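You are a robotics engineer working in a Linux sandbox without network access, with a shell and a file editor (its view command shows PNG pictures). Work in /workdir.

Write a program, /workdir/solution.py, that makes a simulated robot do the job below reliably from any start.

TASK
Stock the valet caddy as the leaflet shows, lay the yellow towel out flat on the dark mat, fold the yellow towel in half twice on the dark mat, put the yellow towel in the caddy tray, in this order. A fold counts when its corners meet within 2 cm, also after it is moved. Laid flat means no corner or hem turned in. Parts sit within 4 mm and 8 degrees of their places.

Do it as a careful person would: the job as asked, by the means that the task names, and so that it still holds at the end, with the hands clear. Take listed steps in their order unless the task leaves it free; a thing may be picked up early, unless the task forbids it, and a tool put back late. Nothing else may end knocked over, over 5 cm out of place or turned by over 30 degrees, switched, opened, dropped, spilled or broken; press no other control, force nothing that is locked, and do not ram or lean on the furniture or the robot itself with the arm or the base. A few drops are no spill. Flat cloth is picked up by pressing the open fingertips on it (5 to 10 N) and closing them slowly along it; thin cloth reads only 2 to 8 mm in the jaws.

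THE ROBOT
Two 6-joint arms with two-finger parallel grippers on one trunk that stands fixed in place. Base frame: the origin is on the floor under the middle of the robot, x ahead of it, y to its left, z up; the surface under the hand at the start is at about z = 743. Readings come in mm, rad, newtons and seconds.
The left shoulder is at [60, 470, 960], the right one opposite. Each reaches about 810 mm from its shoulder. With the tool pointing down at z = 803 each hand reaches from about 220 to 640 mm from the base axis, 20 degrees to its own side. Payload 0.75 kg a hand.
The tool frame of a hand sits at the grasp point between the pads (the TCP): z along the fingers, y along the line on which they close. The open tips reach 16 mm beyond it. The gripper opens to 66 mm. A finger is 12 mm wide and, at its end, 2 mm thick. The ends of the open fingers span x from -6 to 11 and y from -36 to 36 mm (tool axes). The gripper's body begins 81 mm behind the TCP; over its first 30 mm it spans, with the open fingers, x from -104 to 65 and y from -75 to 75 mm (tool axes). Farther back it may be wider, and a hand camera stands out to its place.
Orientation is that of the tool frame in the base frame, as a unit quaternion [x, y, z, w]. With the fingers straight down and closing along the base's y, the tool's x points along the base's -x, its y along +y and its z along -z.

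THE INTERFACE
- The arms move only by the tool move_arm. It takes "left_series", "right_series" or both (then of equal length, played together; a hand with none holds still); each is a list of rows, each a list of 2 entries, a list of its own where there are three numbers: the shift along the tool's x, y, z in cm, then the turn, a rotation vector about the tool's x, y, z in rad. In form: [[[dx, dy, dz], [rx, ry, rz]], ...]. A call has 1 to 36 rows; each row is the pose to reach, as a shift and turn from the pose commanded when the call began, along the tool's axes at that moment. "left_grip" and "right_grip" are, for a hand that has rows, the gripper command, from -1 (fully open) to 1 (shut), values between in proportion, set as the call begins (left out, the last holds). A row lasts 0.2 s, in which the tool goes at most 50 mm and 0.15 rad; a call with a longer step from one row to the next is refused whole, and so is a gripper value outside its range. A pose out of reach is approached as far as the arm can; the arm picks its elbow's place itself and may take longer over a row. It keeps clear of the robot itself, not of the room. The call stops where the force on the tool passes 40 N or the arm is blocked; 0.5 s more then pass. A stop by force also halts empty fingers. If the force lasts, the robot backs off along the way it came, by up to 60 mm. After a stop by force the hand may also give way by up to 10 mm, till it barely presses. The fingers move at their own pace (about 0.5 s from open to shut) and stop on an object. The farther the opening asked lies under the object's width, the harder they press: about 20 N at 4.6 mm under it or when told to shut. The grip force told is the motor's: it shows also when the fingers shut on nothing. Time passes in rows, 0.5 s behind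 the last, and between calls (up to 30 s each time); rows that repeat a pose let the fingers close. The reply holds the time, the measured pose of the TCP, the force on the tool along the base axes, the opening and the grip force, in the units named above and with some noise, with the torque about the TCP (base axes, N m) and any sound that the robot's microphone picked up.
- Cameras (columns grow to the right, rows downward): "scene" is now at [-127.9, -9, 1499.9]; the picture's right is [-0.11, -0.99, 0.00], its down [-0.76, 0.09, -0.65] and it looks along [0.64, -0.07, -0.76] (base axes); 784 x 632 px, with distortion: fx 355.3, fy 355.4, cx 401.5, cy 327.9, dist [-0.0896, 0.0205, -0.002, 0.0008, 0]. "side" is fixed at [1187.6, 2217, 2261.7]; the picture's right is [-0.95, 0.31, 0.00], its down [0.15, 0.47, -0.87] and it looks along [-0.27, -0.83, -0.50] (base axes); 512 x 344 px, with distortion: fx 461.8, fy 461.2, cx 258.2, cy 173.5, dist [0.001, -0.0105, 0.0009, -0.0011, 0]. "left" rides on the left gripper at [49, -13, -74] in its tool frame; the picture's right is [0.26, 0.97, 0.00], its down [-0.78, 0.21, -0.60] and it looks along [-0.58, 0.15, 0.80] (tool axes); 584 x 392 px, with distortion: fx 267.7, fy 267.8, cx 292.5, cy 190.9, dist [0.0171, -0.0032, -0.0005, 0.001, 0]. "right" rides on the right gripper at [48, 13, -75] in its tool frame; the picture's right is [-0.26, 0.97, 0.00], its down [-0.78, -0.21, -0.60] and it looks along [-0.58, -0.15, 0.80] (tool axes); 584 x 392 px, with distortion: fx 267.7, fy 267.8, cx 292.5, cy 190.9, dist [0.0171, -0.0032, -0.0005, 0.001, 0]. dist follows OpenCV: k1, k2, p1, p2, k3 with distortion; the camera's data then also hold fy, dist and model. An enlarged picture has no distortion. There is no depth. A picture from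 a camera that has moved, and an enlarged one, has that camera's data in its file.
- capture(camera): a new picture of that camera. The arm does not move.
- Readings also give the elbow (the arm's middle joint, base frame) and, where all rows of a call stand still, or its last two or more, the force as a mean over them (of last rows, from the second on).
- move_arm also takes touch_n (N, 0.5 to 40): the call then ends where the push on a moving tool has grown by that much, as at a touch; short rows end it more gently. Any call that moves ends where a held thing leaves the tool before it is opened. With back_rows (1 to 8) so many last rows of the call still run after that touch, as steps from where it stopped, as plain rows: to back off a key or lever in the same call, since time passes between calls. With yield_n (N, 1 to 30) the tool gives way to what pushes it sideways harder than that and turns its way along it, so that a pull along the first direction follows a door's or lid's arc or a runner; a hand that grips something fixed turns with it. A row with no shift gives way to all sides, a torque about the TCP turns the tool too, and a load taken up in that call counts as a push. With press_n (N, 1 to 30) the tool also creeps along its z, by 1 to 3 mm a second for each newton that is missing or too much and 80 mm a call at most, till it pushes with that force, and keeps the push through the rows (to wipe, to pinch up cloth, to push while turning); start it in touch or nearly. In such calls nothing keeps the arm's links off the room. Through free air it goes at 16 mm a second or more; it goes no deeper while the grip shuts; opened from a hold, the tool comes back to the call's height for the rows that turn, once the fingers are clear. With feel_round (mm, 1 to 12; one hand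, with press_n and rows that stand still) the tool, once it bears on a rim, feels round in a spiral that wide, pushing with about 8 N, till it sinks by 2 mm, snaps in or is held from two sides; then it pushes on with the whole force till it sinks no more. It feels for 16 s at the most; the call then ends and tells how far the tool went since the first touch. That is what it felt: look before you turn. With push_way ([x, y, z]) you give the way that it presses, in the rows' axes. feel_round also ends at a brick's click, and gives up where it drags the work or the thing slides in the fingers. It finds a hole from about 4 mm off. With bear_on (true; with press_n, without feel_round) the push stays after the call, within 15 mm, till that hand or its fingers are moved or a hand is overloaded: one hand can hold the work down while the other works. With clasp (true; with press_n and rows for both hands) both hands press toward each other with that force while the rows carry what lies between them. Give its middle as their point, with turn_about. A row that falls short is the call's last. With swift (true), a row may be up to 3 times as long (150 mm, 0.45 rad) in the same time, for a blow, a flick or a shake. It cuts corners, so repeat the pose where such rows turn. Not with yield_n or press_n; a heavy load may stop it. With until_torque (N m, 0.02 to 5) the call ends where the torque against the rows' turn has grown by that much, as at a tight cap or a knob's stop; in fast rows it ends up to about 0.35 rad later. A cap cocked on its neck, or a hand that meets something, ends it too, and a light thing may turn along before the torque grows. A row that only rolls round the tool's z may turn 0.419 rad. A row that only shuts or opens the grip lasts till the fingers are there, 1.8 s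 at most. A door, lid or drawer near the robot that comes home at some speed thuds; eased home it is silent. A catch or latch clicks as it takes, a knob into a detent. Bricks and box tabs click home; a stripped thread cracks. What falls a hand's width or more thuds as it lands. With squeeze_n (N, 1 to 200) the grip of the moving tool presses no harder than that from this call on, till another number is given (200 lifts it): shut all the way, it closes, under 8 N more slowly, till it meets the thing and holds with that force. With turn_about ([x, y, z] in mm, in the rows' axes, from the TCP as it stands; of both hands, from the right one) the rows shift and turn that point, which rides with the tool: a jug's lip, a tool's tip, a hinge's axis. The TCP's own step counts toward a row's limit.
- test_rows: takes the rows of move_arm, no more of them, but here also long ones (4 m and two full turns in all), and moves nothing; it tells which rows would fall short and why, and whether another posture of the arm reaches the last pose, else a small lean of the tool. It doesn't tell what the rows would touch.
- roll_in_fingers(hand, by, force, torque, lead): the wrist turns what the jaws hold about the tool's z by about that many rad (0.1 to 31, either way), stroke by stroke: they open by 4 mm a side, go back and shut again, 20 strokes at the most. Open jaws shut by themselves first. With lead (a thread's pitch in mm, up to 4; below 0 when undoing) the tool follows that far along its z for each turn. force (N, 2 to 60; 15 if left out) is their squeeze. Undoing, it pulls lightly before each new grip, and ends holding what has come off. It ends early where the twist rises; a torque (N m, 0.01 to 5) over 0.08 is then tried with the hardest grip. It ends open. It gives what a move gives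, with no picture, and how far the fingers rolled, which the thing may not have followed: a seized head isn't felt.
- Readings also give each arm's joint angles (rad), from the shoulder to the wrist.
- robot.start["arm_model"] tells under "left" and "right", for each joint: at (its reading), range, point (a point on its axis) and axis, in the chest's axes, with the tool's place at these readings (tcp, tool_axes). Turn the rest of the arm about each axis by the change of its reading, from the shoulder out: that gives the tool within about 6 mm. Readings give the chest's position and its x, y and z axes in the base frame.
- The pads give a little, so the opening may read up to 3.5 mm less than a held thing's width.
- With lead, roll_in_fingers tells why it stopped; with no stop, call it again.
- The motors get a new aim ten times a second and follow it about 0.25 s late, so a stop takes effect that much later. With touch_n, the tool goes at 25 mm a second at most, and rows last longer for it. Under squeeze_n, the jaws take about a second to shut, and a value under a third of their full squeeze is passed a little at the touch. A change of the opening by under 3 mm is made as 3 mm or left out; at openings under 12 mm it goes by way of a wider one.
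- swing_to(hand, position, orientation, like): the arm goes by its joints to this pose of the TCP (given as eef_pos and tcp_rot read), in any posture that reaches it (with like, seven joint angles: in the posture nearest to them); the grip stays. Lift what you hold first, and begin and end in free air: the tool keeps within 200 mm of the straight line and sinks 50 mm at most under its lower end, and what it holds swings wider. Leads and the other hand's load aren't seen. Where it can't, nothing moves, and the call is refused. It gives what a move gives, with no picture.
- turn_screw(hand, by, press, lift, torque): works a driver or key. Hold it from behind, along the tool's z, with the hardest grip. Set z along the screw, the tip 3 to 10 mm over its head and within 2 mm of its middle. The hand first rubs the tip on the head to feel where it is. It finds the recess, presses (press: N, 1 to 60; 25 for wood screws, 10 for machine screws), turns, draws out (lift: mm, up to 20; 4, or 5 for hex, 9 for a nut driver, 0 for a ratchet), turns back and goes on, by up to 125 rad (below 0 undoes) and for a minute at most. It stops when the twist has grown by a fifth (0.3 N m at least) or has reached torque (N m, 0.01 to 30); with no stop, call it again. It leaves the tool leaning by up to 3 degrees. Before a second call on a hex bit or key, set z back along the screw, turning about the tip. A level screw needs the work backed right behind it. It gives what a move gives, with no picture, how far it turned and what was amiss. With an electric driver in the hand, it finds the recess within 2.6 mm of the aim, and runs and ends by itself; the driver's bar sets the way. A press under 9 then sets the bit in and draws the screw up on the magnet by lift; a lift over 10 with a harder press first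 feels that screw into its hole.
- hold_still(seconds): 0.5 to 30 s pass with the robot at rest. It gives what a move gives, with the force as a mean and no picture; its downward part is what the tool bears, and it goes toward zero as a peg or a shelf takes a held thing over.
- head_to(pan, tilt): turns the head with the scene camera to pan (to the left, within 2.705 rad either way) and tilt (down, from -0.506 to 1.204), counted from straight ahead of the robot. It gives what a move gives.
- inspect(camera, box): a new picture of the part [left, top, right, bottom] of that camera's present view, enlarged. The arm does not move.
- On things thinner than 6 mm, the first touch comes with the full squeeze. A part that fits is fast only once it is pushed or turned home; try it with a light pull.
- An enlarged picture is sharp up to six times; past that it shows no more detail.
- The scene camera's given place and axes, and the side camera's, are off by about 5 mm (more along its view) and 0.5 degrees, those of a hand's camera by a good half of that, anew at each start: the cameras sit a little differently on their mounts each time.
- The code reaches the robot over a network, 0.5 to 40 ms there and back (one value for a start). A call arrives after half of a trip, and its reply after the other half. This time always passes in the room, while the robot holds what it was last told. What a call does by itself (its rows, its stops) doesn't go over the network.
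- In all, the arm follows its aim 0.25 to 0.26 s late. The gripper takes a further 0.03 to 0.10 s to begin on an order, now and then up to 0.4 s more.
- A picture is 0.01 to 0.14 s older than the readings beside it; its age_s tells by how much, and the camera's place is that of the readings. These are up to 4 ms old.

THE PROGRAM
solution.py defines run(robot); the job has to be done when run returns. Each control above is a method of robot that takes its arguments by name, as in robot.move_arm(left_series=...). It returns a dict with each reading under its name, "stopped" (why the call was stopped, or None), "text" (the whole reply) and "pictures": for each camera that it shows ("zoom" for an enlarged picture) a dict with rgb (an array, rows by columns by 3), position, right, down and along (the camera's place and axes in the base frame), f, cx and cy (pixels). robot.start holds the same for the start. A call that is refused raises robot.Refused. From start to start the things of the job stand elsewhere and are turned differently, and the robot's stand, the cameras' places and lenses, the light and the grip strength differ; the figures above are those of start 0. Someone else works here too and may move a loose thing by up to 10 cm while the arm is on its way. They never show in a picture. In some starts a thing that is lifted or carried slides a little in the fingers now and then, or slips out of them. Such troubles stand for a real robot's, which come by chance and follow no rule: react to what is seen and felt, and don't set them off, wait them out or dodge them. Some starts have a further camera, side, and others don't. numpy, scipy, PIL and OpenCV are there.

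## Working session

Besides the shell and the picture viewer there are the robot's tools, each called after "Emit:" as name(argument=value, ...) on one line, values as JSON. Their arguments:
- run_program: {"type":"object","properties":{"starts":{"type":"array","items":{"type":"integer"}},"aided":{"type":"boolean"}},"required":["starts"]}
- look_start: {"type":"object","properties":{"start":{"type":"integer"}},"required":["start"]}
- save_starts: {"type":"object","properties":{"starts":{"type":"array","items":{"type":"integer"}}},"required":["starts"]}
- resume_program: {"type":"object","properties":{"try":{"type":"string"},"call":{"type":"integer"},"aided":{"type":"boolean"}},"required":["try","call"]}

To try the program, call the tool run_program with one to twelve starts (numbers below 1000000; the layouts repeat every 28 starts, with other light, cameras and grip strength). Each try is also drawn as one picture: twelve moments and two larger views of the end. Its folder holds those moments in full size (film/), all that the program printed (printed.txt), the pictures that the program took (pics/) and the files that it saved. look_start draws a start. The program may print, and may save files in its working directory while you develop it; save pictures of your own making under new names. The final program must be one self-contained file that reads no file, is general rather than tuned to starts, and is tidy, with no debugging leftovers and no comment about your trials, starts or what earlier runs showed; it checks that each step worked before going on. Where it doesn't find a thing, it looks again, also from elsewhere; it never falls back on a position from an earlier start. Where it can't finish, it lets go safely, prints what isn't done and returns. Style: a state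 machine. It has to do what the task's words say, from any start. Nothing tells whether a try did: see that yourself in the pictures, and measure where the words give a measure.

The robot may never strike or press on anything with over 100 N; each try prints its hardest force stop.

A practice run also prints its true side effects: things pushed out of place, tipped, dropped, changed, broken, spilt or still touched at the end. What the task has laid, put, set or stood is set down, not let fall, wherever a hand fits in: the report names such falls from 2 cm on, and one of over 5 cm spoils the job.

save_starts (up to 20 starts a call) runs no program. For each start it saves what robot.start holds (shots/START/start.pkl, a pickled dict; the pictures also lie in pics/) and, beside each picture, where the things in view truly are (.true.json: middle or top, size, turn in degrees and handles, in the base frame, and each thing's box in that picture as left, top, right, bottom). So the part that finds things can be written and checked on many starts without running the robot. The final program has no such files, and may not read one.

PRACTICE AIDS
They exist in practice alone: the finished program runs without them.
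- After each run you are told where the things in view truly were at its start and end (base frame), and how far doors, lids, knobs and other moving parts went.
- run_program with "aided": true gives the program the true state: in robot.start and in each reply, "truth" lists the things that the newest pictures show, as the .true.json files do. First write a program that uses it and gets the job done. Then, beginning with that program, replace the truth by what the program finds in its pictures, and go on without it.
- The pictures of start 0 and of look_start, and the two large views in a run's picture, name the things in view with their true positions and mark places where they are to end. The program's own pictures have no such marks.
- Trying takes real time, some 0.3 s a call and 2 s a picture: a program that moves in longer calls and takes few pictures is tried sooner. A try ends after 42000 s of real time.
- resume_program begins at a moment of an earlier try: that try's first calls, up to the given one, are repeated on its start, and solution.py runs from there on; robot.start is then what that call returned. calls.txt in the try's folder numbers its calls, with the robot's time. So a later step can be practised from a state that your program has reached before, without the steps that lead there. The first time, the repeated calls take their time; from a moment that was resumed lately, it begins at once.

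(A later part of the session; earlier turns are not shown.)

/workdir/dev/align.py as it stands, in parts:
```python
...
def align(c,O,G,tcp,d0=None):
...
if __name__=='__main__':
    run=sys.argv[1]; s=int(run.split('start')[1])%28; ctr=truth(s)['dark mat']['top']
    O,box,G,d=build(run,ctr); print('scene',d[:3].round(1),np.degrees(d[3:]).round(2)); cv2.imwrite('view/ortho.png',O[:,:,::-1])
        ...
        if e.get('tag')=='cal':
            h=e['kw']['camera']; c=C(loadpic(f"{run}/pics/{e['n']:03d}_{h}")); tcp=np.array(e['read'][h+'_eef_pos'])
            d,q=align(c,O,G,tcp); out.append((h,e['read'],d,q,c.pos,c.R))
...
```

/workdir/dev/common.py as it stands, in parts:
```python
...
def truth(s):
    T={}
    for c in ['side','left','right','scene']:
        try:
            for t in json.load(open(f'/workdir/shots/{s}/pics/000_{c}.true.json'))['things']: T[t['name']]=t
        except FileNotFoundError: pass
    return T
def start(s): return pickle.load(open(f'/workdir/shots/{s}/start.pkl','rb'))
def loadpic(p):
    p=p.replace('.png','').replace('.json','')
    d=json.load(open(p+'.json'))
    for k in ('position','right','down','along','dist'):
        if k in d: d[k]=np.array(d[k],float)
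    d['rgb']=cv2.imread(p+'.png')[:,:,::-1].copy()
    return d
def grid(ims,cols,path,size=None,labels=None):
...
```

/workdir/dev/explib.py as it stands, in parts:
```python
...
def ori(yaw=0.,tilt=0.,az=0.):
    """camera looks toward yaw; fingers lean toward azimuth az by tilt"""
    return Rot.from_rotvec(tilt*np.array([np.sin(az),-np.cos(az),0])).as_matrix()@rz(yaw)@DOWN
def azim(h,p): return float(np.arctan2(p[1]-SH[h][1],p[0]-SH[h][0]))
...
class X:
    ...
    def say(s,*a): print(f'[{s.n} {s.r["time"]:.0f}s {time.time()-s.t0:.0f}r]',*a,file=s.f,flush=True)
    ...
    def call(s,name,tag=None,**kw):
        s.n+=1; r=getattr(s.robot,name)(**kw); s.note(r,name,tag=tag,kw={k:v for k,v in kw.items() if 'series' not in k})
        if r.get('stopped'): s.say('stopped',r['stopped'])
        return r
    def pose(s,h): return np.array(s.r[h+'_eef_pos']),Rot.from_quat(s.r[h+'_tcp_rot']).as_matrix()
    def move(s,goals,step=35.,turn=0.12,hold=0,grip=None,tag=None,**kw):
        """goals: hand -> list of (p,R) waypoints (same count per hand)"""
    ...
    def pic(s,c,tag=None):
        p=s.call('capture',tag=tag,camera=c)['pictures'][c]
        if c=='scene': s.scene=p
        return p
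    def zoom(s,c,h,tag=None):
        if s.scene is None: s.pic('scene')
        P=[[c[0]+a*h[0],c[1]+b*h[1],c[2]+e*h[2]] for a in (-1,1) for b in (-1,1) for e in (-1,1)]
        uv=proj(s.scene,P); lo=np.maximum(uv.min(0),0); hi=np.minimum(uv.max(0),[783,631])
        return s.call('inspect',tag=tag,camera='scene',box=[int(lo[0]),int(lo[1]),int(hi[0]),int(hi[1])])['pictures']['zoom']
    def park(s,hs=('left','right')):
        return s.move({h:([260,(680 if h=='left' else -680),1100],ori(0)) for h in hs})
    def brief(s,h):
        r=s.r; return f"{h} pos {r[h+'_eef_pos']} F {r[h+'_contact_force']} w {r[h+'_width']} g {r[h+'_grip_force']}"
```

```bash
cd /workdir; python3 - <<'EOF'
import re
s=open('dev/align.py').read()
s=s.replace("""    out=[]
""","""    out=[]; F={h:sorted(glob.glob(f'{run}/pics/*_{h}.png'))[1:] for h in ('left','right')}
""").replace("""loadpic(f"{run}/pics/{e['n']:03d}_{h}")""","loadpic(F[h].pop(0))")
open('dev/align.py','w').write(s)
EOF
python3 dev/align.py runs/006_start6; python3 dev/align.py runs/006_start1 | cut -c1-100 | tail -22
```

```text
scene [ 2.2  7.4 11.3] [-0.6   0.51  0.33]
7 l [430.  94. 887.] q0.89 dp [ 2.1  0.7 -2.4] rot [ 0.4 -0.4 -2.1] tool [ 0.  -0.   2.2]
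10 l [412.  78. 923.] q0.91 dp [ 2.3  2.  -1.6] rot [-0.  0. -2.] tool [ 0.1 -0.   2. ]
12 l [322.  69. 930.] q0.79 dp [ 3.1  1.1 -1.6] rot [ 0.1  0.1 -2. ] tool [0.1 0.1 2. ]
14 l [457. 319. 946.] q0.86 dp [-2.9 -0.8 -5.8] rot [ 0.  -0.7 -1.8] tool [-0.4 -0.5  1.8]
16 l [360.  13. 966.] q0.80 dp [ 3.   0.8 -1.5] rot [ 0.1  0.  -1.8] tool [0.1 0.1 1.8]
18 l [422.  96. 981.] q0.90 dp [ 1.8  3.9 -1.6] rot [-0.3  0.  -2. ] tool [ 0.2 -0.   2. ]
21 l [436.  13. 888.] q0.93 dp [ 2.8  1.4 -1.6] rot [ 0.6 -0.8 -2.1] tool [ 0.3 -0.   2.3]
23 l [329. 388. 976.] q0.72 dp [-0.  -0.3 -3.1] rot [ 0.2  0.1 -2. ] tool [-0.2  0.2  2. ]
25 l [516. -14. 935.] q0.86 dp [ 3.5  5.1 -7.6] rot [-0.6 -1.6 -2.4] tool [ 0.8 -1.6  2.3]
27 l [334.  56. 969.] q0.79 dp [ 3.1  0.9 -2. ] rot [ 0.2 -0.2 -2. ] tool [0. 0. 2.]
29 l [498.  39. 938.] q0.94 dp [ 1.7  2.9 -0.6] rot [ 0.3 -0.4 -1.9] tool [0.2 0.1 2. ]
32 l [332. 434. 967.] q0.57 dp [-3.   7.9 -3.2] rot [-1.4 -0.3 -2.6] tool [1.3 0.6 2.6]
34 l [359.  75. 893.] q0.91 dp [ 1.1  3.8 -1.2] rot [-0.2 -0.2 -2.3] tool [ 0.2 -0.1  2.3]
36 l [505.  84. 931.] q0.88 dp [ 2.3  1.8 -1.7] rot [ 0.3 -0.2 -2. ] tool [0.1 0.  2. ]
38 l [321.  57. 947.] q0.92 dp [ 1.9  3.9 -0.6] rot [-0.2  0.  -2.1] tool [ 0.2 -0.1  2.1]
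40 l [358. 301. 962.] q0.77 dp [-0.2  1.9 -2.7] rot [ 0.1 -0.2 -2.1] tool [0.2 0.2 2.1]
43 l [349.  38. 986.] q0.84 dp [ 3.9  2.1 -0.4] rot [-0.   0.3 -2. ] tool [0.3 0.1 2. ]
45 l [444. -16. 957.] q0.90 dp [ 1.6  2.5 -1. ] rot [ 0.3 -0.7 -1.9] tool [ 0.2 -0.   2.1]
47 l [497.  87. 938.] q0.93 dp [ 0.5  3.2 -1.8] rot [ 0.1 -0.5 -2. ] tool [ 0.2 -0.2  2. ]
49 l [345. 439. 909.] q0.60 dp [-3.9  4.2 -4.2] rot [-0.7 -0.5 -2.8] tool [0.8 0.1 2.8]
51 l [351.  24. 906.] q0.92 dp [ 2.4  3.  -0.5] rot [-0.2  0.  -2.2] tool [ 0.2 -0.1  2.2]
54 l [355.  27. 867.] q0.88 dp [ 3.   2.3 -0.8] rot [-0.   0.1 -2.4] tool [ 0.3 -0.1  2.3]
58 r [339.  56. 924.] q0.83 dp [  3.6 -11.1   1. ] rot [ 1.7  3.1 -1.2] tool [-2.3 -1.   2.7]
61 r [407.  84. 957.] q0.82 dp [  7.  -10.3   0.4] rot [ 1.9  3.1 -0.4] tool [-2.  -1.9  2.4]
63 r [391.  49. 897.] q0.81 dp [ 6.4 -8.3  1.3] rot [ 2.2  3.2 -0.7] tool [-0.8 -3.3  2.1]
65 r [ 348. -306.  913.] q0.81 dp [-3.1 -2.3  4.4] rot [ 3.1  1.6 -2.1] tool [-2.4 -2.2  2.4]
67 r [468.  -4. 919.] q0.95 dp [-1.4 -7.   2.2] rot [ 2.4  2.8 -0.6] tool [-3.   0.7  2.1]
69 r [461.  35. 948.] q0.86 dp [ 5.8 -9.7  0.1] rot [ 2.4  2.9 -0.2] tool [-1.9 -2.4  2.2]
72 r [474.  24. 924.] q0.93 dp [ 0.9 -5.8  1.6] rot [ 1.9  2.6 -1.2] tool [-0.8  1.6  2.9]
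74 r [ 339. -312.  935.] q0.83 dp [-3.9  3.3  5.4] rot [ 3.2  2.3 -1.7] tool [-3.3  2.2  1.8]
76 r [441.  94. 972.] q0.83 dp [  6.3 -10.2  -0.7] rot [ 2.   2.9 -0.3] tool [-1.8 -1.7  2.5]
78 r [481.  53. 968.] q0.86 dp [ 1.7 -9.5  0.6] rot [ 2.   2.7 -0.6] tool [-2.1  0.1  2.7]
80 r [332.  39. 900.] q0.95 dp [-4.1 -2.9  2.1] rot [ 1.7  3.5 -0.7] tool [-2.   3.1  1.5]
83 r [ 402. -428.  932.] q0.32 dp [-1.2 24.3 14.4] rot [-0.5  1.3 -2.3] tool [-0.6  1.2  2.3]
85 r [431.  -5. 998.] q0.93 dp [-3.4 -3.7  2.6] rot [2.2 3.1 0.2] tool [-2.9  1.9  1.4]
87 r [500.  -5. 965.] q0.94 dp [-2.3 -3.6  2.4] rot [ 2.3  2.7 -0.1] tool [-1.9  2.3  1.9]
89 r [401.   6. 974.] q0.92 dp [-3.2 -4.9  3.1] rot [2.3 3.4 0.5] tool [-3.9  1.3  0.4]
91 r [ 497. -393.  963.] q0.54 dp [26.4 64.   7.6] rot [-4.3  6.2 -5.7] tool [6.7 4.1 5.3]
94 r [405.  95. 900.] q0.76 dp [  9.2 -10.1   0.5] rot [ 1.7  2.7 -1.2] tool [-0.5 -1.8  2.9]
96 r [481.  24. 949.] q0.93 dp [-0.5 -7.7  1.6] rot [ 2.2  2.9 -0.4] tool [-2.6  1.   2.3]
98 r [400.  45. 874.] q0.83 dp [  8.4 -10.8   0.6] rot [ 2.   2.7 -1.6] tool [-0.5 -2.   3.1]
100 r [ 357. -421.  945.] q0.57 dp [-14.1   0.9 -28.4] rot [ 0.3 -2.9  1.3] tool [-1.8 -2.2 -1.4]
102 r [516. -17. 912.] q0.84 dp [  7.6 -10.1   1. ] rot [ 2.7  2.6 -0.6] tool [-0.7 -2.9  2.4]
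105 r [373.  80. 938.] q0.80 dp [  4.8 -11.3  -0.3] rot [ 1.4  2.6 -1.7] tool [-1.1 -0.3  3.2]
58 r [340. -43. 922.] q0.86 dp [-2.5  2.6  4.7] rot [ 0.9 -0.9  0.4] tool [ 0.6 -1.1 -0.5]
61 r [408. -18. 956.] q0.84 dp [-1.3  2.5  4.3] rot [ 0.7 -0.8  0.1] tool [ 0.9 -0.5 -0.1]
63 r [389. -55. 892.] q0.76 dp [-0.9  2.2  4.3] rot [ 0.4 -0.8  0.4] tool [ 0.9  0.1 -0.4]
65 r [ 349. -307.  913.] q0.86 dp [-1.6  2.9  3. ] rot [-0.  -1.2  0.4] tool [ 1.1 -0.5 -0.4]
67 r [ 471. -105.  921.] q0.92 dp [-0.5  4.5  3.2] rot [ 0.2 -1.4  0. ] tool [ 0.5 -1.3 -0.1]
69 r [462. -66. 941.] q0.85 dp [-1.5  2.7  3. ] rot [ 0.5 -1.   0.1] tool [ 1.1 -0.5 -0.2]
72 r [474. -76. 916.] q0.92 dp [0.  4.6 4.6] rot [ 0.1 -1.3  0.2] tool [-0.5 -1.2 -0.4]
74 r [ 339. -312.  933.] q0.91 dp [0.9 3.4 2.1] rot [-0.2 -1.5  0.4] tool [ 0.2 -1.5 -0.4]
76 r [440.  -4. 972.] q0.87 dp [-1.8  2.2  3.6] rot [ 0.8 -0.9  0.2] tool [ 0.9 -0.7 -0.2]
78 r [481. -48. 970.] q0.94 dp [-3.7  4.4  4.6] rot [ 0.4 -1.3  0. ] tool [ 0.6 -1.2 -0.3]
80 r [335. -61. 898.] q0.93 dp [-0.3  5.1  3.7] rot [ 0.5 -1.3  0.3] tool [-0.4 -1.3 -0.3]
83 r [ 401. -429.  935.] q0.86 dp [-1.2  4.   2. ] rot [-0.8 -1.4  0.2] tool [ 1.5 -0.4 -0.2]
85 r [ 430. -104.  999.] q0.93 dp [0.3 4.2 4.1] rot [ 0.2 -1.3 -0. ] tool [ 0.1 -1.3 -0.1]
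87 r [ 498. -105.  966.] q0.92 dp [1.1 4.  4.3] rot [ 0.  -1.2 -0.1] tool [-0.2 -1.2 -0.1]
89 r [404. -92. 963.] q0.93 dp [-0.2  4.4  3.4] rot [ 0.3 -1.3  0. ] tool [ 0.4 -1.3 -0. ]
91 r [ 495. -392.  959.] q0.91 dp [3.1 1.9 7.1] rot [-0.7 -0.5  0.4] tool [ 0.4 -0.7 -0.5]
94 r [404.  -6. 896.] q0.79 dp [-1.9  1.9  3.7] rot [ 0.6 -0.8  0.3] tool [ 1.  -0.1 -0.4]
96 r [480. -75. 943.] q0.94 dp [-0.6  4.5  4.1] rot [ 0.2 -1.3 -0. ] tool [ 0.4 -1.2 -0.1]
98 r [401. -59. 871.] q0.82 dp [-2.1  2.3  3.2] rot [ 0.6 -0.9  0.4] tool [ 1.1 -0.1 -0.5]
100 r [ 357. -420.  944.] q0.77 dp [-0.7 -2.9  4.2] rot [-0.1 -1.7  0.7] tool [-0.8 -1.5 -0.7]
102 r [ 515. -117.  909.] q0.79 dp [-1.8  1.9  2.5] rot [ 0.3 -1.   0.2] tool [ 1.   0.  -0.3]
105 r [374. -18. 928.] q0.87 dp [-2.3  2.9  4.6] rot [ 0.8 -1.   0.3] tool [ 0.6 -1.1 -0.4]/workdir/dev/align.py:36: RuntimeWarning: overflow encountered in cast
  cc=cam(d); uv=cc.proj(Gs).astype(np.float32)
/workdir/dev/align.py:36: RuntimeWarning: overflow encountered in cast
  cc=cam(d); uv=cc.proj(Gs).astype(np.float32)
```

```bash
cd /workdir; cat > dev/fitcal.py <<'EOF'
import sys; sys.path.insert(0,'/workdir/dev')
from common import *
np.set_printoptions(linewidth=200,suppress=True)
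def fk(m,q):
    R=np.eye(3); t=np.zeros(3); ax=[]; pt=[]
    for i in (0,1,3,4,5,6):
        a=np.array(m['axis'][i]); a/=np.linalg.norm(a); p=np.array(m['point'][i])+[0,0,960]
        ax.append(R@a); pt.append(R@p+t)
        Ri=Rot.from_rotvec(a*(q[i]-m['at'][i])).as_matrix(); t=R@(p-Ri@p)+t; R=R@Ri
    return R@(np.array(m['tcp'])+[0,0,960])+t,R@np.array(m['tool_axes']).T,np.array(ax),np.array(pt)
run=sys.argv[1]; out=pickle.load(open(run+'/cal.pkl','rb')); L=pickle.load(open(run+'/log.pkl','rb')); M=L[0]['read']['arm_model']
for h in ('left','right'):
    D=[o for o in out if o[0]==h and o[3]>.75]; A=[]; b=[]; fe=[]
    for _,r,d,q,cp,cR in D:
        p,R,ax,pt=fk(M[h],r[h+'_joint angles']); fe.append(np.r_[p-r[h+'_eef_pos'],np.degrees((Rot.from_matrix(R)*Rot.from_quat(r[h+'_tcp_rot']).inv()).as_rotvec())])
        J=np.array([np.r_[np.cross(a,p-c),a] for a,c in zip(ax,pt)]).T
        Jc=np.array([np.r_[R[:,k],0,0,0] for k in range(3)]+[np.r_[np.cross(R[:,k],p-cp),R[:,k]] for k in range(3)]).T
        g=[np.cross(p-pt[i]+[0,0,100],[0,0,-1])@ax[i]/500 for i in (1,2)]
        A.append(np.c_[J,Jc,J[:,1]*g[0],J[:,2]*g[1]]); b.append(d)
    A=np.array(A); b=np.array(b); W=np.array([1,1,1,300,300,300.])
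    print(h,len(D),'fk err rms',np.sqrt((np.array(fe)**2).mean(0)).round(2))
    for cols,pr in ((12,[.02]*6+[3]*3+[.005]*3),(14,[.02]*6+[3]*3+[.005]*3+[.02]*2)):
        x=np.linalg.lstsq(np.vstack([(A[:,:,:cols]*W[None,:,None]).reshape(-1,cols),np.diag(1/np.array(pr))]),np.r_[(b*W).ravel(),np.zeros(cols)],rcond=None)[0]
        res=b-A[:,:,:cols]@x; print('  joints deg',np.degrees(x[:6]).round(2),'cam',x[6:9].round(1),np.degrees(x[9:]).round(2),'res mm',res[:,:3].std(0).round(1),'deg',np.degrees(res[:,3:].std(0)).round(2))
EOF
python3 dev/fitcal.py runs/006_start6;python3 dev/fitcal.py runs/006_start1
```

```text
left 19 fk err rms [0.39 0.24 0.35 0.06 0.05 0.07]
  joints deg [-0.18 -0.11  0.45 -0.04 -0.43 -2.1 ] cam [0.2 1.9 0.6] [ 0.22 -0.03  0.12] res mm [1.  1.2 1.8] deg [0.34 0.23 0.22]
  joints deg [-0.18 -0.12  0.4  -0.05 -0.42 -2.1 ] cam [0.2 1.9 0.7] [ 0.22 -0.03  0.12 -0.    0.07] res mm [1.  1.2 1.8] deg [0.34 0.23 0.22]
right 19 fk err rms [0.3  0.28 0.45 0.09 0.06 0.07]
  joints deg [-1.69  0.24 -0.29  4.67  0.21 -1.93] cam [ 5.1  0.4 -4.6] [ 0.13 -0.12 -0.12] res mm [1.  0.9 0.9] deg [0.12 0.13 0.11]
  joints deg [-1.69  0.25 -0.13  4.67  0.2  -1.93] cam [ 5.1  0.4 -4.9] [ 0.13 -0.12 -0.11  0.04 -0.26] res mm [1.1 0.9 0.9] deg [0.11 0.13 0.11]
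left 13 fk err rms [0.24 0.24 0.45 0.08 0.06 0.06]
  joints deg [-0.56  1.59 -3.41  0.9   5.21 -3.16] cam [3.7 5.9 1.1] [-0.07  0.3   0.14] res mm [4.5 4.4 3.1] deg [0.49 0.33 0.51]
  joints deg [-0.6   3.98 -4.18  0.9   5.12 -3.19] cam [ 4.4  5.5 -1.7] [-0.05  0.32  0.15 -1.5   0.41] res mm [4.4 4.4 2.7] deg [0.47 0.26 0.51]
right 22 fk err rms [0.3  0.36 0.42 0.06 0.05 0.09]
  joints deg [ 0.42 -0.3   0.47 -0.65 -1.08  0.32] cam [-0.2  1.7 -3. ] [ 0.02 -0.24  0.01] res mm [1.  1.2 1. ] deg [0.17 0.21 0.13]
  joints deg [ 0.41 -0.95  0.86 -0.64 -0.91  0.31] cam [-0.3  1.8 -1.8] [ 0.03 -0.23  0.01  0.51 -0.73] res mm [0.9 1.2 0.9] deg [0.17 0.19 0.13]
```

```bash
cd /workdir; cat > dev/lag.py <<'EOF'
import sys; sys.path.insert(0,'/workdir/dev')
from common import *
np.set_printoptions(linewidth=200,suppress=True)
I=(0,1,3,4,5,6)
def fk(m,q):
    R=np.eye(3); t=np.zeros(3); ax=[]; pt=[]
    for k,i in enumerate(I):
        a=np.array(m['axis'][i]); a/=np.linalg.norm(a); p=np.array(m['point'][i])+[0,0,960]
        ax.append(R@a); pt.append(R@p+t)
        Ri=Rot.from_rotvec(a*(q[k]-m['at'][i])).as_matrix(); t=R@(p-Ri@p)+t; R=R@Ri
    return R@(np.array(m['tcp'])+[0,0,960])+t,R@np.array(m['tool_axes']).T,np.array(ax),np.array(pt)
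def ik(m,p,R,q):
    q=q.copy()
    for _ in range(20):
        a,b,ax,pt=fk(m,q); J=np.array([np.r_[np.cross(x,a-c),x] for x,c in zip(ax,pt)]).T
        q+=np.linalg.solve(J,np.r_[p-a,Rot.from_matrix(R@b.T).as_rotvec()])
    return q
if __name__=='__main__':
  for run,h in (('runs/006_start6','right'),('runs/006_start1','right')):
    L=pickle.load(open(run+'/log.pkl','rb')); M=L[0]['read']['arm_model'][h]
    for e in L:
        if e.get('tag')=='cal' and e['kw']['camera']==h and e['n']<90:
            q=np.array(e['read'][h+'_joint angles'])[list(I)]; p,R=e['cmd'][h]
            qc=ik(M,p,R,q); qp=ik(M,np.array([p[0],p[1],max(p[2],960)]),R,q)
            print(e['n'],'cmd-read mrad',((qc-q)*1000).round(0),'last move',((qc-qp)*1000).round(0)[:3],((qc-qp)*1000).round(0)[4],'q',q.round(2), e['read']['text'].count('out of'))
EOF
python3 dev/lag.py
```

```text
58 cmd-read mrad [ -2.  19.   1.   9.  -1. -10.] last move [-0. 42. 89.] -131.0 q [ 1.09  0.56  1.3  -0.01  0.77 -0.39] 0
61 cmd-read mrad [-3. 16. -6. -1. -0. -1.] last move [-0.  5. 29.] -34.0 q [ 1.01  0.7   0.98  0.    0.84 -0.81] 0
63 cmd-read mrad [ -1.   4.  22.  -6. -10.  -2.] last move [ -0.  40. 172.] -211.0 q [ 1.    0.74  1.02  0.    0.99 -1.29] 0
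65 cmd-read mrad [ -1.  19.  -0. -15.   4.  11.] last move [ -0.  78. 104.] -182.0 q [ 0.51 -0.03  2.12  0.01  0.95 -0.7 ] 0
67 cmd-read mrad [  2.  16. -11.  -9.   9.   3.] last move [  0.  21. 121.] -142.0 q [0.85 0.71 1.02 0.01 0.99 0.2 ] 0
69 cmd-read mrad [  0.   3.   9.   1. -11.  -0.] last move [-0.  8. 46.] -54.0 q [ 0.9   0.71  0.96 -0.    0.92 -0.88] 0
72 cmd-read mrad [-1.  1.  6.  1. -9. -6.] last move [ 0. 32. 70.] -102.0 q [0.87 0.67 1.16 0.   0.65 1.02] 0
74 cmd-read mrad [-6. 10.  1. -9. -3. -7.] last move [ 0. 38. 60.] -97.0 q [ 0.51 -0.04  2.05  0.01  1.12  0.49] 0
76 cmd-read mrad [ 1. 11. -9.  1. -3. -0.] last move [0. 0. 0.] 0.0 q [ 0.98  0.77  0.83 -0.    0.83 -0.76] 0
78 cmd-read mrad [ -3. -29.  -4.  -0.   4.   5.] last move [0. 0. 0.] 0.0 q [ 0.89  0.71  0.96  0.    0.75 -0.01] 0
80 cmd-read mrad [ -0.  23. -12.   4.   8.   3.] last move [  0.  28. 184.] -212.0 q [ 1.08  0.71  1.04 -0.    1.19  0.95] 0
83 cmd-read mrad [  7.   9.  -4. -27.   9.  18.] last move [-0. 39. 62.] -101.0 q [ 0.11  0.03  1.97  0.03  1.12 -0.72] 0
85 cmd-read mrad [  4.  12. -15.  -3.   6.   6.] last move [0. 0. 0.] 0.0 q [0.9  0.58 0.98 0.   1.17 0.52] 0
87 cmd-read mrad [-1.  7. -7. -4.  0.  4.] last move [0. 0. 0.] 0.0 q [0.81 0.7  0.92 0.   1.   0.81] 0
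89 cmd-read mrad [  5.   7. -22.  -7.  12.  -1.] last move [0. 0. 0.] 0.0 q [0.95 0.7  0.8  0.01 1.4  0.29] 0
58 cmd-read mrad [  2.  11.  11.   2. -12.  -5.] last move [-0. 42. 93.] -136.0 q [ 0.99  0.43  1.45 -0.    1.03 -0.4 ] 0
61 cmd-read mrad [-1. 18. -9. -1. -4. -4.] last move [-0. -0. 39.] -39.0 q [ 0.92  0.69  0.89  0.    1.4  -0.8 ] 0
63 cmd-read mrad [ 0.  5.  3. -4. -8. -1.] last move [ -0.  37. 178.] -215.0 q [ 0.9   0.69  1.09  0.    1.36 -1.29] 0
65 cmd-read mrad [  1.  14.   4. -10.  -5.  11.] last move [ -0.  78. 104.] -182.0 q [ 0.51 -0.02  2.11  0.01  0.96 -0.7 ] 0
67 cmd-read mrad [  6.   3.  20.  -2. -18.   6.] last move [  0.  10. 140.] -150.0 q [0.72 0.71 0.95 0.   1.43 0.2 ] 0
69 cmd-read mrad [ 1. -7.  8.  1. -7. -8.] last move [-0.  0. 59.] -59.0 q [ 0.79  0.71  0.89 -0.    1.4  -0.88] 0
72 cmd-read mrad [  2. -16.   9.  -4. -13.   6.] last move [ 0. 20. 91.] -111.0 q [0.76 0.64 1.12 0.   1.13 1.01] 0
74 cmd-read mrad [ -4.  -2.   7. -12. -12.  -2.] last move [ 0. 38. 60.] -97.0 q [ 0.51 -0.03  2.04  0.01  1.13  0.49] 0
76 cmd-read mrad [-2. 12. -9. -4. -1. -2.] last move [0. 0. 0.] 0.0 q [ 0.89  0.7   0.84  0.    1.28 -0.76] 0
78 cmd-read mrad [ -0. -30.   2.  -2.  -8.   0.] last move [0. 0. 0.] 0.0 q [ 0.78  0.56  1.12  0.    1.   -0.  ] 0
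80 cmd-read mrad [ 4. 12.  8. -1. -9.  6.] last move [  0.  58. 143.] -201.0 q [0.98 0.53 1.34 0.   1.25 0.95] 0
83 cmd-read mrad [  2.  14.   2. -15.  -5.   3.] last move [-0. 39. 62.] -101.0 q [ 0.11  0.03  1.97  0.01  1.14 -0.7 ] 0
85 cmd-read mrad [ 4. 10. -3. -7. -1.  6.] last move [0. 0. 0.] 0.0 q [0.78 0.5  1.06 0.01 1.45 0.52] 0
87 cmd-read mrad [-2. 12. -6. -4. -5.  5.] last move [0. 0. 0.] 0.0 q [0.69 0.7  0.83 0.   1.45 0.81] 0
89 cmd-read mrad [  7. -30.   6.  -5.   3.  -1.] last move [0. 0. 0.] 0.0 q [0.83 0.59 1.03 0.   1.55 0.29] 0
```

Emit:
save_starts(starts=[100,101,102,103,104,105,106,107,108,109,110,111,112,113,114,115,116,117,118,119])

```text
shots/100: start.pkl, pics/000_scene.true.json, pics/000_right.true.json, pics/000_left.true.json, pics/000_side.true.json
shots/101: start.pkl, pics/000_scene.true.json, pics/000_right.true.json, pics/000_left.true.json
shots/102: start.pkl, pics/000_scene.true.json, pics/000_right.true.json, pics/000_left.true.json
shots/103: start.pkl, pics/000_scene.true.json, pics/000_right.true.json, pics/000_left.true.json, pics/000_side.true.json
shots/104: start.pkl, pics/000_scene.true.json, pics/000_right.true.json, pics/000_left.true.json
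shots/105: start.pkl, pics/000_scene.true.json, pics/000_right.true.json, pics/000_left.true.json, pics/000_side.true.json
shots/106: start.pkl, pics/000_scene.true.json, pics/000_right.true.json, pics/000_left.true.json, pics/000_side.true.json
shots/107: start.pkl, pics/000_scene.true.json, pics/000_right.true.json, pics/000_left.true.json
shots/108: start.pkl, pics/000_scene.true.json, pics/000_right.true.json, pics/000_left.true.json, pics/000_side.true.json
shots/109: start.pkl, pics/000_scene.true.json, pics/000_right.true.json, pics/000_left.true.json, pics/000_side.true.json
shots/110: start.pkl, pics/000_scene.true.json, pics/000_right.true.json, pics/000_left.true.json, pics/000_side.true.json
shots/111: start.pkl, pics/000_scene.true.json, pics/000_right.true.json, pics/000_left.true.json
shots/112: start.pkl, pics/000_scene.true.json, pics/000_right.true.json, pics/000_left.true.json
shots/113: start.pkl, pics/000_scene.true.json, pics/000_right.true.json, pics/000_left.true.json, pics/000_side.true.json
shots/114: start.pkl, pics/000_scene.true.json, pics/000_right.true.json, pics/000_left.true.json, pics/000_side.true.json
shots/115: start.pkl, pics/000_scene.true.json, pics/000_right.true.json, pics/000_left.true.json, pics/000_side.true.json
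shots/116: start.pkl, pics/000_scene.true.json, pics/000_right.true.json, pics/000_left.true.json
shots/117: start.pkl, pics/000_scene.true.json, pics/000_right.true.json, pics/000_left.true.json, pics/000_side.true.json
shots/118: start.pkl, pics/000_scene.true.json, pics/000_right.true.json, pics/000_left.true.json, pics/000_side.true.json
shots/119: start.pkl, pics/000_scene.true.json, pics/000_right.true.json, pics/000_left.true.json, pics/000_side.true.json
```

Emit:
save_starts(starts=[120,121,122,123,124,125,126,127,128,129,130,131,132,133,134,135,136,137,138,139])

```text
shots/120: start.pkl, pics/000_scene.true.json, pics/000_right.true.json, pics/000_left.true.json, pics/000_side.true.json
shots/121: start.pkl, pics/000_scene.true.json, pics/000_right.true.json, pics/000_left.true.json, pics/000_side.true.json
shots/122: start.pkl, pics/000_scene.true.json, pics/000_right.true.json, pics/000_left.true.json
shots/123: start.pkl, pics/000_scene.true.json, pics/000_right.true.json, pics/000_left.true.json, pics/000_side.true.json
shots/124: start.pkl, pics/000_scene.true.json, pics/000_right.true.json, pics/000_left.true.json, pics/000_side.true.json
shots/125: start.pkl, pics/000_scene.true.json, pics/000_right.true.json, pics/000_left.true.json, pics/000_side.true.json
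shots/126: start.pkl, pics/000_scene.true.json, pics/000_right.true.json, pics/000_left.true.json
shots/127: start.pkl, pics/000_scene.true.json, pics/000_right.true.json, pics/000_left.true.json
shots/128: start.pkl, pics/000_scene.true.json, pics/000_right.true.json, pics/000_left.true.json, pics/000_side.true.json
shots/129: start.pkl, pics/000_scene.true.json, pics/000_right.true.json, pics/000_left.true.json, pics/000_side.true.json
shots/130: start.pkl, pics/000_scene.true.json, pics/000_right.true.json, pics/000_left.true.json, pics/000_side.true.json
shots/131: start.pkl, pics/000_scene.true.json, pics/000_right.true.json, pics/000_left.true.json
shots/132: start.pkl, pics/000_scene.true.json, pics/000_right.true.json, pics/000_left.true.json, pics/000_side.true.json
shots/133: start.pkl, pics/000_scene.true.json, pics/000_right.true.json, pics/000_left.true.json, pics/000_side.true.json
shots/134: start.pkl, pics/000_scene.true.json, pics/000_right.true.json, pics/000_left.true.json, pics/000_side.true.json
shots/135: start.pkl, pics/000_scene.true.json, pics/000_right.true.json, pics/000_left.true.json, pics/000_side.true.json
shots/136: start.pkl, pics/000_scene.true.json, pics/000_right.true.json, pics/000_left.true.json, pics/000_side.true.json
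shots/137: start.pkl, pics/000_scene.true.json, pics/000_right.true.json, pics/000_left.true.json, pics/000_side.true.json
shots/138: start.pkl, pics/000_scene.true.json, pics/000_right.true.json, pics/000_left.true.json, pics/000_side.true.json
shots/139: start.pkl, pics/000_scene.true.json, pics/000_right.true.json, pics/000_left.true.json, pics/000_side.true.json
```

Emit:
save_starts(starts=[140,141,142,143,144,145,146,147,148,149,150,151,152,153,154,155,156,157,158,159])

```text
shots/140: start.pkl, pics/000_scene.true.json, pics/000_right.true.json, pics/000_left.true.json, pics/000_side.true.json
shots/141: start.pkl, pics/000_scene.true.json, pics/000_right.true.json, pics/000_left.true.json
shots/142: start.pkl, pics/000_scene.true.json, pics/000_right.true.json, pics/000_left.true.json, pics/000_side.true.json
shots/143: start.pkl, pics/000_scene.true.json, pics/000_right.true.json, pics/000_left.true.json
shots/144: start.pkl, pics/000_scene.true.json, pics/000_right.true.json, pics/000_left.true.json
shots/145: start.pkl, pics/000_scene.true.json, pics/000_right.true.json, pics/000_left.true.json, pics/000_side.true.json
shots/146: start.pkl, pics/000_scene.true.json, pics/000_right.true.json, pics/000_left.true.json
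shots/147: start.pkl, pics/000_scene.true.json, pics/000_right.true.json, pics/000_left.true.json, pics/000_side.true.json
shots/148: start.pkl, pics/000_scene.true.json, pics/000_right.true.json, pics/000_left.true.json
shots/149: start.pkl, pics/000_scene.true.json, pics/000_right.true.json, pics/000_left.true.json, pics/000_side.true.json
shots/150: start.pkl, pics/000_scene.true.json, pics/000_right.true.json, pics/000_left.true.json, pics/000_side.true.json
shots/151: start.pkl, pics/000_scene.true.json, pics/000_right.true.json, pics/000_left.true.json
shots/152: start.pkl, pics/000_scene.true.json, pics/000_right.true.json, pics/000_left.true.json, pics/000_side.true.json
shots/153: start.pkl, pics/000_scene.true.json, pics/000_right.true.json, pics/000_left.true.json
shots/154: start.pkl, pics/000_scene.true.json, pics/000_right.true.json, pics/000_left.true.json
shots/155: start.pkl, pics/000_scene.true.json, pics/000_right.true.json, pics/000_left.true.json, pics/000_side.true.json
shots/156: start.pkl, pics/000_scene.true.json, pics/000_right.true.json, pics/000_left.true.json
shots/157: start.pkl, pics/000_scene.true.json, pics/000_right.true.json, pics/000_left.true.json, pics/000_side.true.json
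shots/158: start.pkl, pics/000_scene.true.json, pics/000_right.true.json, pics/000_left.true.json, pics/000_side.true.json
shots/159: start.pkl, pics/000_scene.true.json, pics/000_right.true.json, pics/000_left.true.json, pics/000_side.true.json
```

```bash
cd /workdir; python3 -c "
import sys; sys.path.insert(0,'dev')
from common import *
import os
for s in sorted(int(x) for x in os.listdir('shots')):
    d=start(s); p=d['pictures']['scene']; T=truth(s); T0=truth(s%28)
    same=T['wax bottle']['centre']==T0['wax bottle']['centre'] if 'wax bottle' in T else None
    if 'head pan, tilt' not in d or abs(p['position'][2]-1500)>30 or not same: print(s,same,p['position'],p['along'],p['f'],p['dist'],d['left_eef_pos'],d['right_eef_pos'])
D=[start(int(s)) for s in os.listdir('shots')]
for c in ('scene','left'): f=[d['pictures'][c]['f'] for d in D]; print(c,np.percentile(f,[0,10,50,90,100]))
for h in ('left','right'):
    P=np.array([d[h+'_eef_pos'] for d in D]); print(P.min(0),P.max(0))
    o=np.array([Rot.from_quat(d[h+'_tcp_rot']).inv().apply(d['pictures'][h]['position']-d[h+'_eef_pos']) for d in D]); print(o.mean(0),o.std(0))
    o=np.array([Rot.from_quat(d[h+'_tcp_rot']).inv().apply(d['pictures'][h]['along']) for d in D]); print(o.mean(0),o.std(0))
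"
```

```text
3 True [  19.   845.4 1904.1] [ 0.21   -0.5852 -0.7832] 689.7 [-0.0896  0.0205 -0.002   0.0008  0.    ] [358.0, 215.8, 1060.0] [395.3, -469.5, 1036.1]
118 True [-814.4 2557.4 2046.9] [ 0.3957 -0.832  -0.3888] 795.3 [-0.0896  0.0205 -0.002   0.0008  0.    ] [343.6, 288.4, 1039.1] [348.2, -62.7, 1015.9]
scene [337.8  348.65 379.75 444.33 795.3 ]
left [267.7 267.7 267.7 267.7 267.7]
[261.   77.5 960. ] [ 452.9  386.4 1090. ]
[ 47.71860564 -13.50162252 -75.58877743] [0.19328357 0.1759084  0.19121331]
[-0.57673238  0.15280158  0.80252379] [0.00098097 0.00109999 0.00067355]
[ 262.3 -469.5  958.6] [ 499.8  -11.9 1088.2]
[ 47.16103471  12.53033722 -74.75507372] [0.28425332 0.17475538 0.29668501]
[-0.57646836 -0.15304713  0.80265169] [0.00092568 0.00097014 0.00068962]
```

```bash
cd /workdir; cat > dev/stiff.py <<'EOF'
from lag import *
for run,hs in (('runs/006_start6',('right',)),('runs/006_start1',('right',))):
  for h in hs:
    L=pickle.load(open(run+'/log.pkl','rb')); M=L[0]['read']['arm_model'][h]; E=[];TT=[];Q=[]
    for e in L:
        if e.get('tag')=='cal' and e['kw']['camera']==h:
            r=e['read']; q=np.array(r[h+'_joint angles'])[list(I)]; p,R=e['cmd'][h]
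            qc=ik(M,p,R,q); a,b,ax,pt=fk(M,q); J=np.array([np.r_[np.cross(x,a-c)/1000,x] for x,c in zip(ax,pt)]).T
            E.append(qc-q); TT.append(J.T@np.r_[r[h+'_mean force'],r[h+'_torque']]); Q.append(q)
    E=np.array(E);TT=np.array(TT)
    for i in range(6):
        A=np.c_[TT[:,i],np.ones(len(E))]; k=np.linalg.lstsq(A,E[:,i],rcond=None)[0]
        print(h,i,'K %.1f off %.1f mrad res %.1f of %.1f  tau range %.2f %.2f'%(-1/k[0],k[1]*1000,(A@k-E[:,i]).std()*1000,E[:,i].std()*1000,TT[:,i].min(),TT[:,i].max()))
EOF
cd dev; python3 stiff.py; cd ..; python3 -c "
import sys; sys.path.insert(0,'dev')
from common import *
grid([start(s)['pictures']['scene']['rgb'] for s in (3,118)],2,'view/a.png',(600,484))"
```

```text
Traceback (most recent call last):
  File "/workdir/dev/stiff.py", line 4, in <module>
    L=pickle.load(open(run+'/log.pkl','rb')); M=L[0]['read']['arm_model'][h]; E=[];TT=[];Q=[]
                  ~~~~^^^^^^^^^^^^^^^^^^^^^
FileNotFoundError: [Errno 2] No such file or directory: 'runs/006_start6/log.pkl'
```

View /workdir/view/a.png

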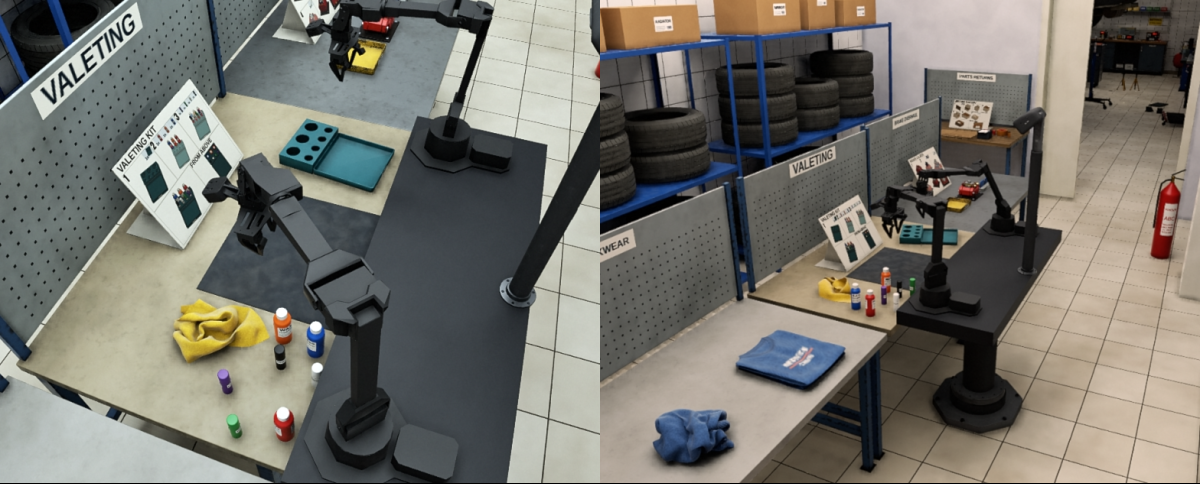

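```bash
cd /workdir; python3 dev/stiff.py
```

```text
right 0 K 834.9 off 1.0 mrad res 4.2 of 4.2  tau range -0.28 0.24
right 1 K 396.8 off 4.0 mrad res 11.7 of 12.1  tau range -1.87 1.87
right 2 K 369.0 off -1.8 mrad res 10.0 of 11.3  tau range -3.52 2.98
right 3 K 18.7 off -4.4 mrad res 9.0 of 9.6  tau range -0.08 0.17
right 4 K -676.6 off -0.2 mrad res 6.7 of 7.0  tau range -2.59 2.33
right 5 K 59.6 off 2.2 mrad res 9.1 of 9.1  tau range -0.08 0.05
right 0 K 113.2 off 1.4 mrad res 2.3 of 2.7  tau range -0.39 0.30
right 1 K -4151.9 off -1.3 mrad res 16.9 of 16.9  tau range -1.50 1.69
right 2 K 386.0 off 3.0 mrad res 5.2 of 7.2  tau range -3.24 3.42
right 3 K 56.7 off -4.2 mrad res 4.4 of 4.7  tau range -0.19 0.23
right 4 K -1207.0 off -7.1 mrad res 4.4 of 4.5  tau range -2.68 2.69
right 5 K 10.5 off 2.5 mrad res 4.2 of 5.4  tau range -0.07 0.09
```

```bash
cd /workdir; cat > solution.py <<'EOF'
import sys; sys.path.insert(0,'/workdir/dev')
from explib import *
def run(robot):
    x=X(robot); x.park(); x.pic('scene')
    mat=np.array(x.T['dark mat']['top']); h='right'
    p=np.array([400,-130.,800]); az=azim(h,p); R=ori(az)
    x.move({h:[(p+[0,0,150],R),(p,R)]})
    def rep(w): x.say(w,'err',np.round(x.pose(h)[0]-x.cmd[h][0],1),'pos',x.r[h+'_eef_pos'],x.r[h+'_contact_force'],np.round(np.degrees(Rot.from_matrix(x.pose(h)[1]@R.T).as_rotvec()),1))
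    rep('arrive'); x.call('hold_still',seconds=1); rep('1s'); x.call('hold_still',seconds=3); rep('4s')
    rad=np.array([np.cos(az),np.sin(az),0]); tan=np.array([-np.sin(az),np.cos(az),0])
    for name,d,n in (('down',[0,0,-3],4),('up',[0,0,3],8),('out',rad*2,4),('in',-rad*2,6),('tan',tan*2,3),('-tan',-tan*2,4)):
        for i in range(n): x.move({h:(x.cmd[h][0]+d,R)}); rep(name)
    x.move({h:(p+[0,0,60],R)}); rep('up');  x.move({h:(p,R)},step=5); rep('slow down')
    r=x.move({h:(p-[0,0,60],R)},step=5,touch_n=4); rep('touch'); x.zoom(x.pose(h)[0],[60,60,60]); x.pic(h)
    x.move({h:(None,None)},hold=3); rep('still')
    r=x.move({h:(None,None)},hold=8,press_n=7); rep('press'); x.say([l for l in r['text'].split('\n') if not l.startswith(('left','chest','right_'))])
    r=x.move({h:(None,None)},hold=8,press_n=7,grip={h:1}); rep('press shut'); x.pic(h)
    x.move({h:(x.cmd[h][0]+[0,0,50],R)},grip={h:-1}); rep('up50')
    x.move({h:(p+[0,0,200],R)}); x.park([h])
    h='left'; t=x.T['yellow towel']; p=np.array(t['centre']); az=azim(h,p); R=ori(az)
    x.zoom(p,[130,130,30],'towel')
    x.move({h:[([p[0],p[1],1000],R),([p[0],p[1],880],R)]}); x.pic(h); x.call('inspect',camera=h,box=[200,20,420,170])
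    x.move({h:([p[0],p[1],745],R)},step=6,touch_n=5); x.say(x.brief(h)); x.pic(h)
    x.move({h:(None,None)},hold=4,grip={h:1}); x.say(x.brief(h)); x.pic(h)
    x.move({h:[([p[0],p[1],1120],R),([mat[0]-40,mat[1]+120,1120],ori(-.7))]},step=20); x.say(x.brief(h),x.T['yellow towel']); x.call('hold_still',seconds=1); x.pic(h)
    x.zoom([mat[0]-40,mat[1]+120,950],[120,120,200],'hang'); x.say(x.brief(h),x.T['yellow towel']);
EOF
```

```text
(no output)
```

Emit:
run_program(starts=[1], aided=true)

```text
start 1: the program ran to its end; ended at 73 s after 58 calls; force stops 0; side effects: valet towel is still touched; picture: runs/010_start1/film.png
truly, at the start (base frame, mm): valet caddy middle [439.0, -522.0, 760.0], turned 40.0 degrees; glass cleaner bottle middle [367.0, 435.0, 800.0], turned 121.0 degrees; wax bottle middle [318.0, 204.0, 800.0], turned -105.0 degrees; wheel cleaner bottle middle [328.0, 309.0, 800.0], turned -101.0 degrees; touch-up paint stick middle [248.0, 214.0, 782.0], turned -25.0 degrees; lacquer stick middle [327.0, 373.0, 782.0], turned 0.0 degrees; door seal stick middle [234.0, 355.0, 782.0], turned 169.0 degrees; lock oil stick middle [272.0, 308.0, 782.0], turned 165.0 degrees; yellow towel middle [555.0, 270.0, 762.0], its own corners [[553.0, 299.0, 741.0], [642.0, 264.0, 749.0], [637.0, 253.0, 774.0], [411.0, 285.0, 743.0]], 24% lying open; dark mat top [435.0, -60.0, 743.0], turned -90.0 degrees; caddy tray top [477.0, -567.0, 744.0], turned 40.0 degrees
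truly, at the end (base frame, mm): valet caddy middle [439.0, -522.0, 760.0], turned 40.0 degrees; glass cleaner bottle middle [367.0, 435.0, 800.0], turned 121.0 degrees; wax bottle middle [318.0, 204.0, 800.0], turned -105.0 degrees; wheel cleaner bottle middle [328.0, 309.0, 800.0], turned -101.0 degrees; touch-up paint stick middle [248.0, 214.0, 782.0], turned -25.0 degrees; lacquer stick middle [327.0, 373.0, 782.0], turned 0.0 degrees; door seal stick middle [234.0, 355.0, 782.0], turned 169.0 degrees; lock oil stick middle [272.0, 308.0, 782.0], turned 165.0 degrees; yellow towel middle [538.0, 271.0, 1025.0], its own corners [[529.0, 278.0, 1034.0], [615.0, 264.0, 927.0], [597.0, 267.0, 1060.0], [452.0, 295.0, 934.0]], 14% lying open; dark mat top [435.0, -60.0, 743.0], turned -90.0 degrees; caddy tray top [477.0, -567.0, 744.0], turned 40.0 degrees
```

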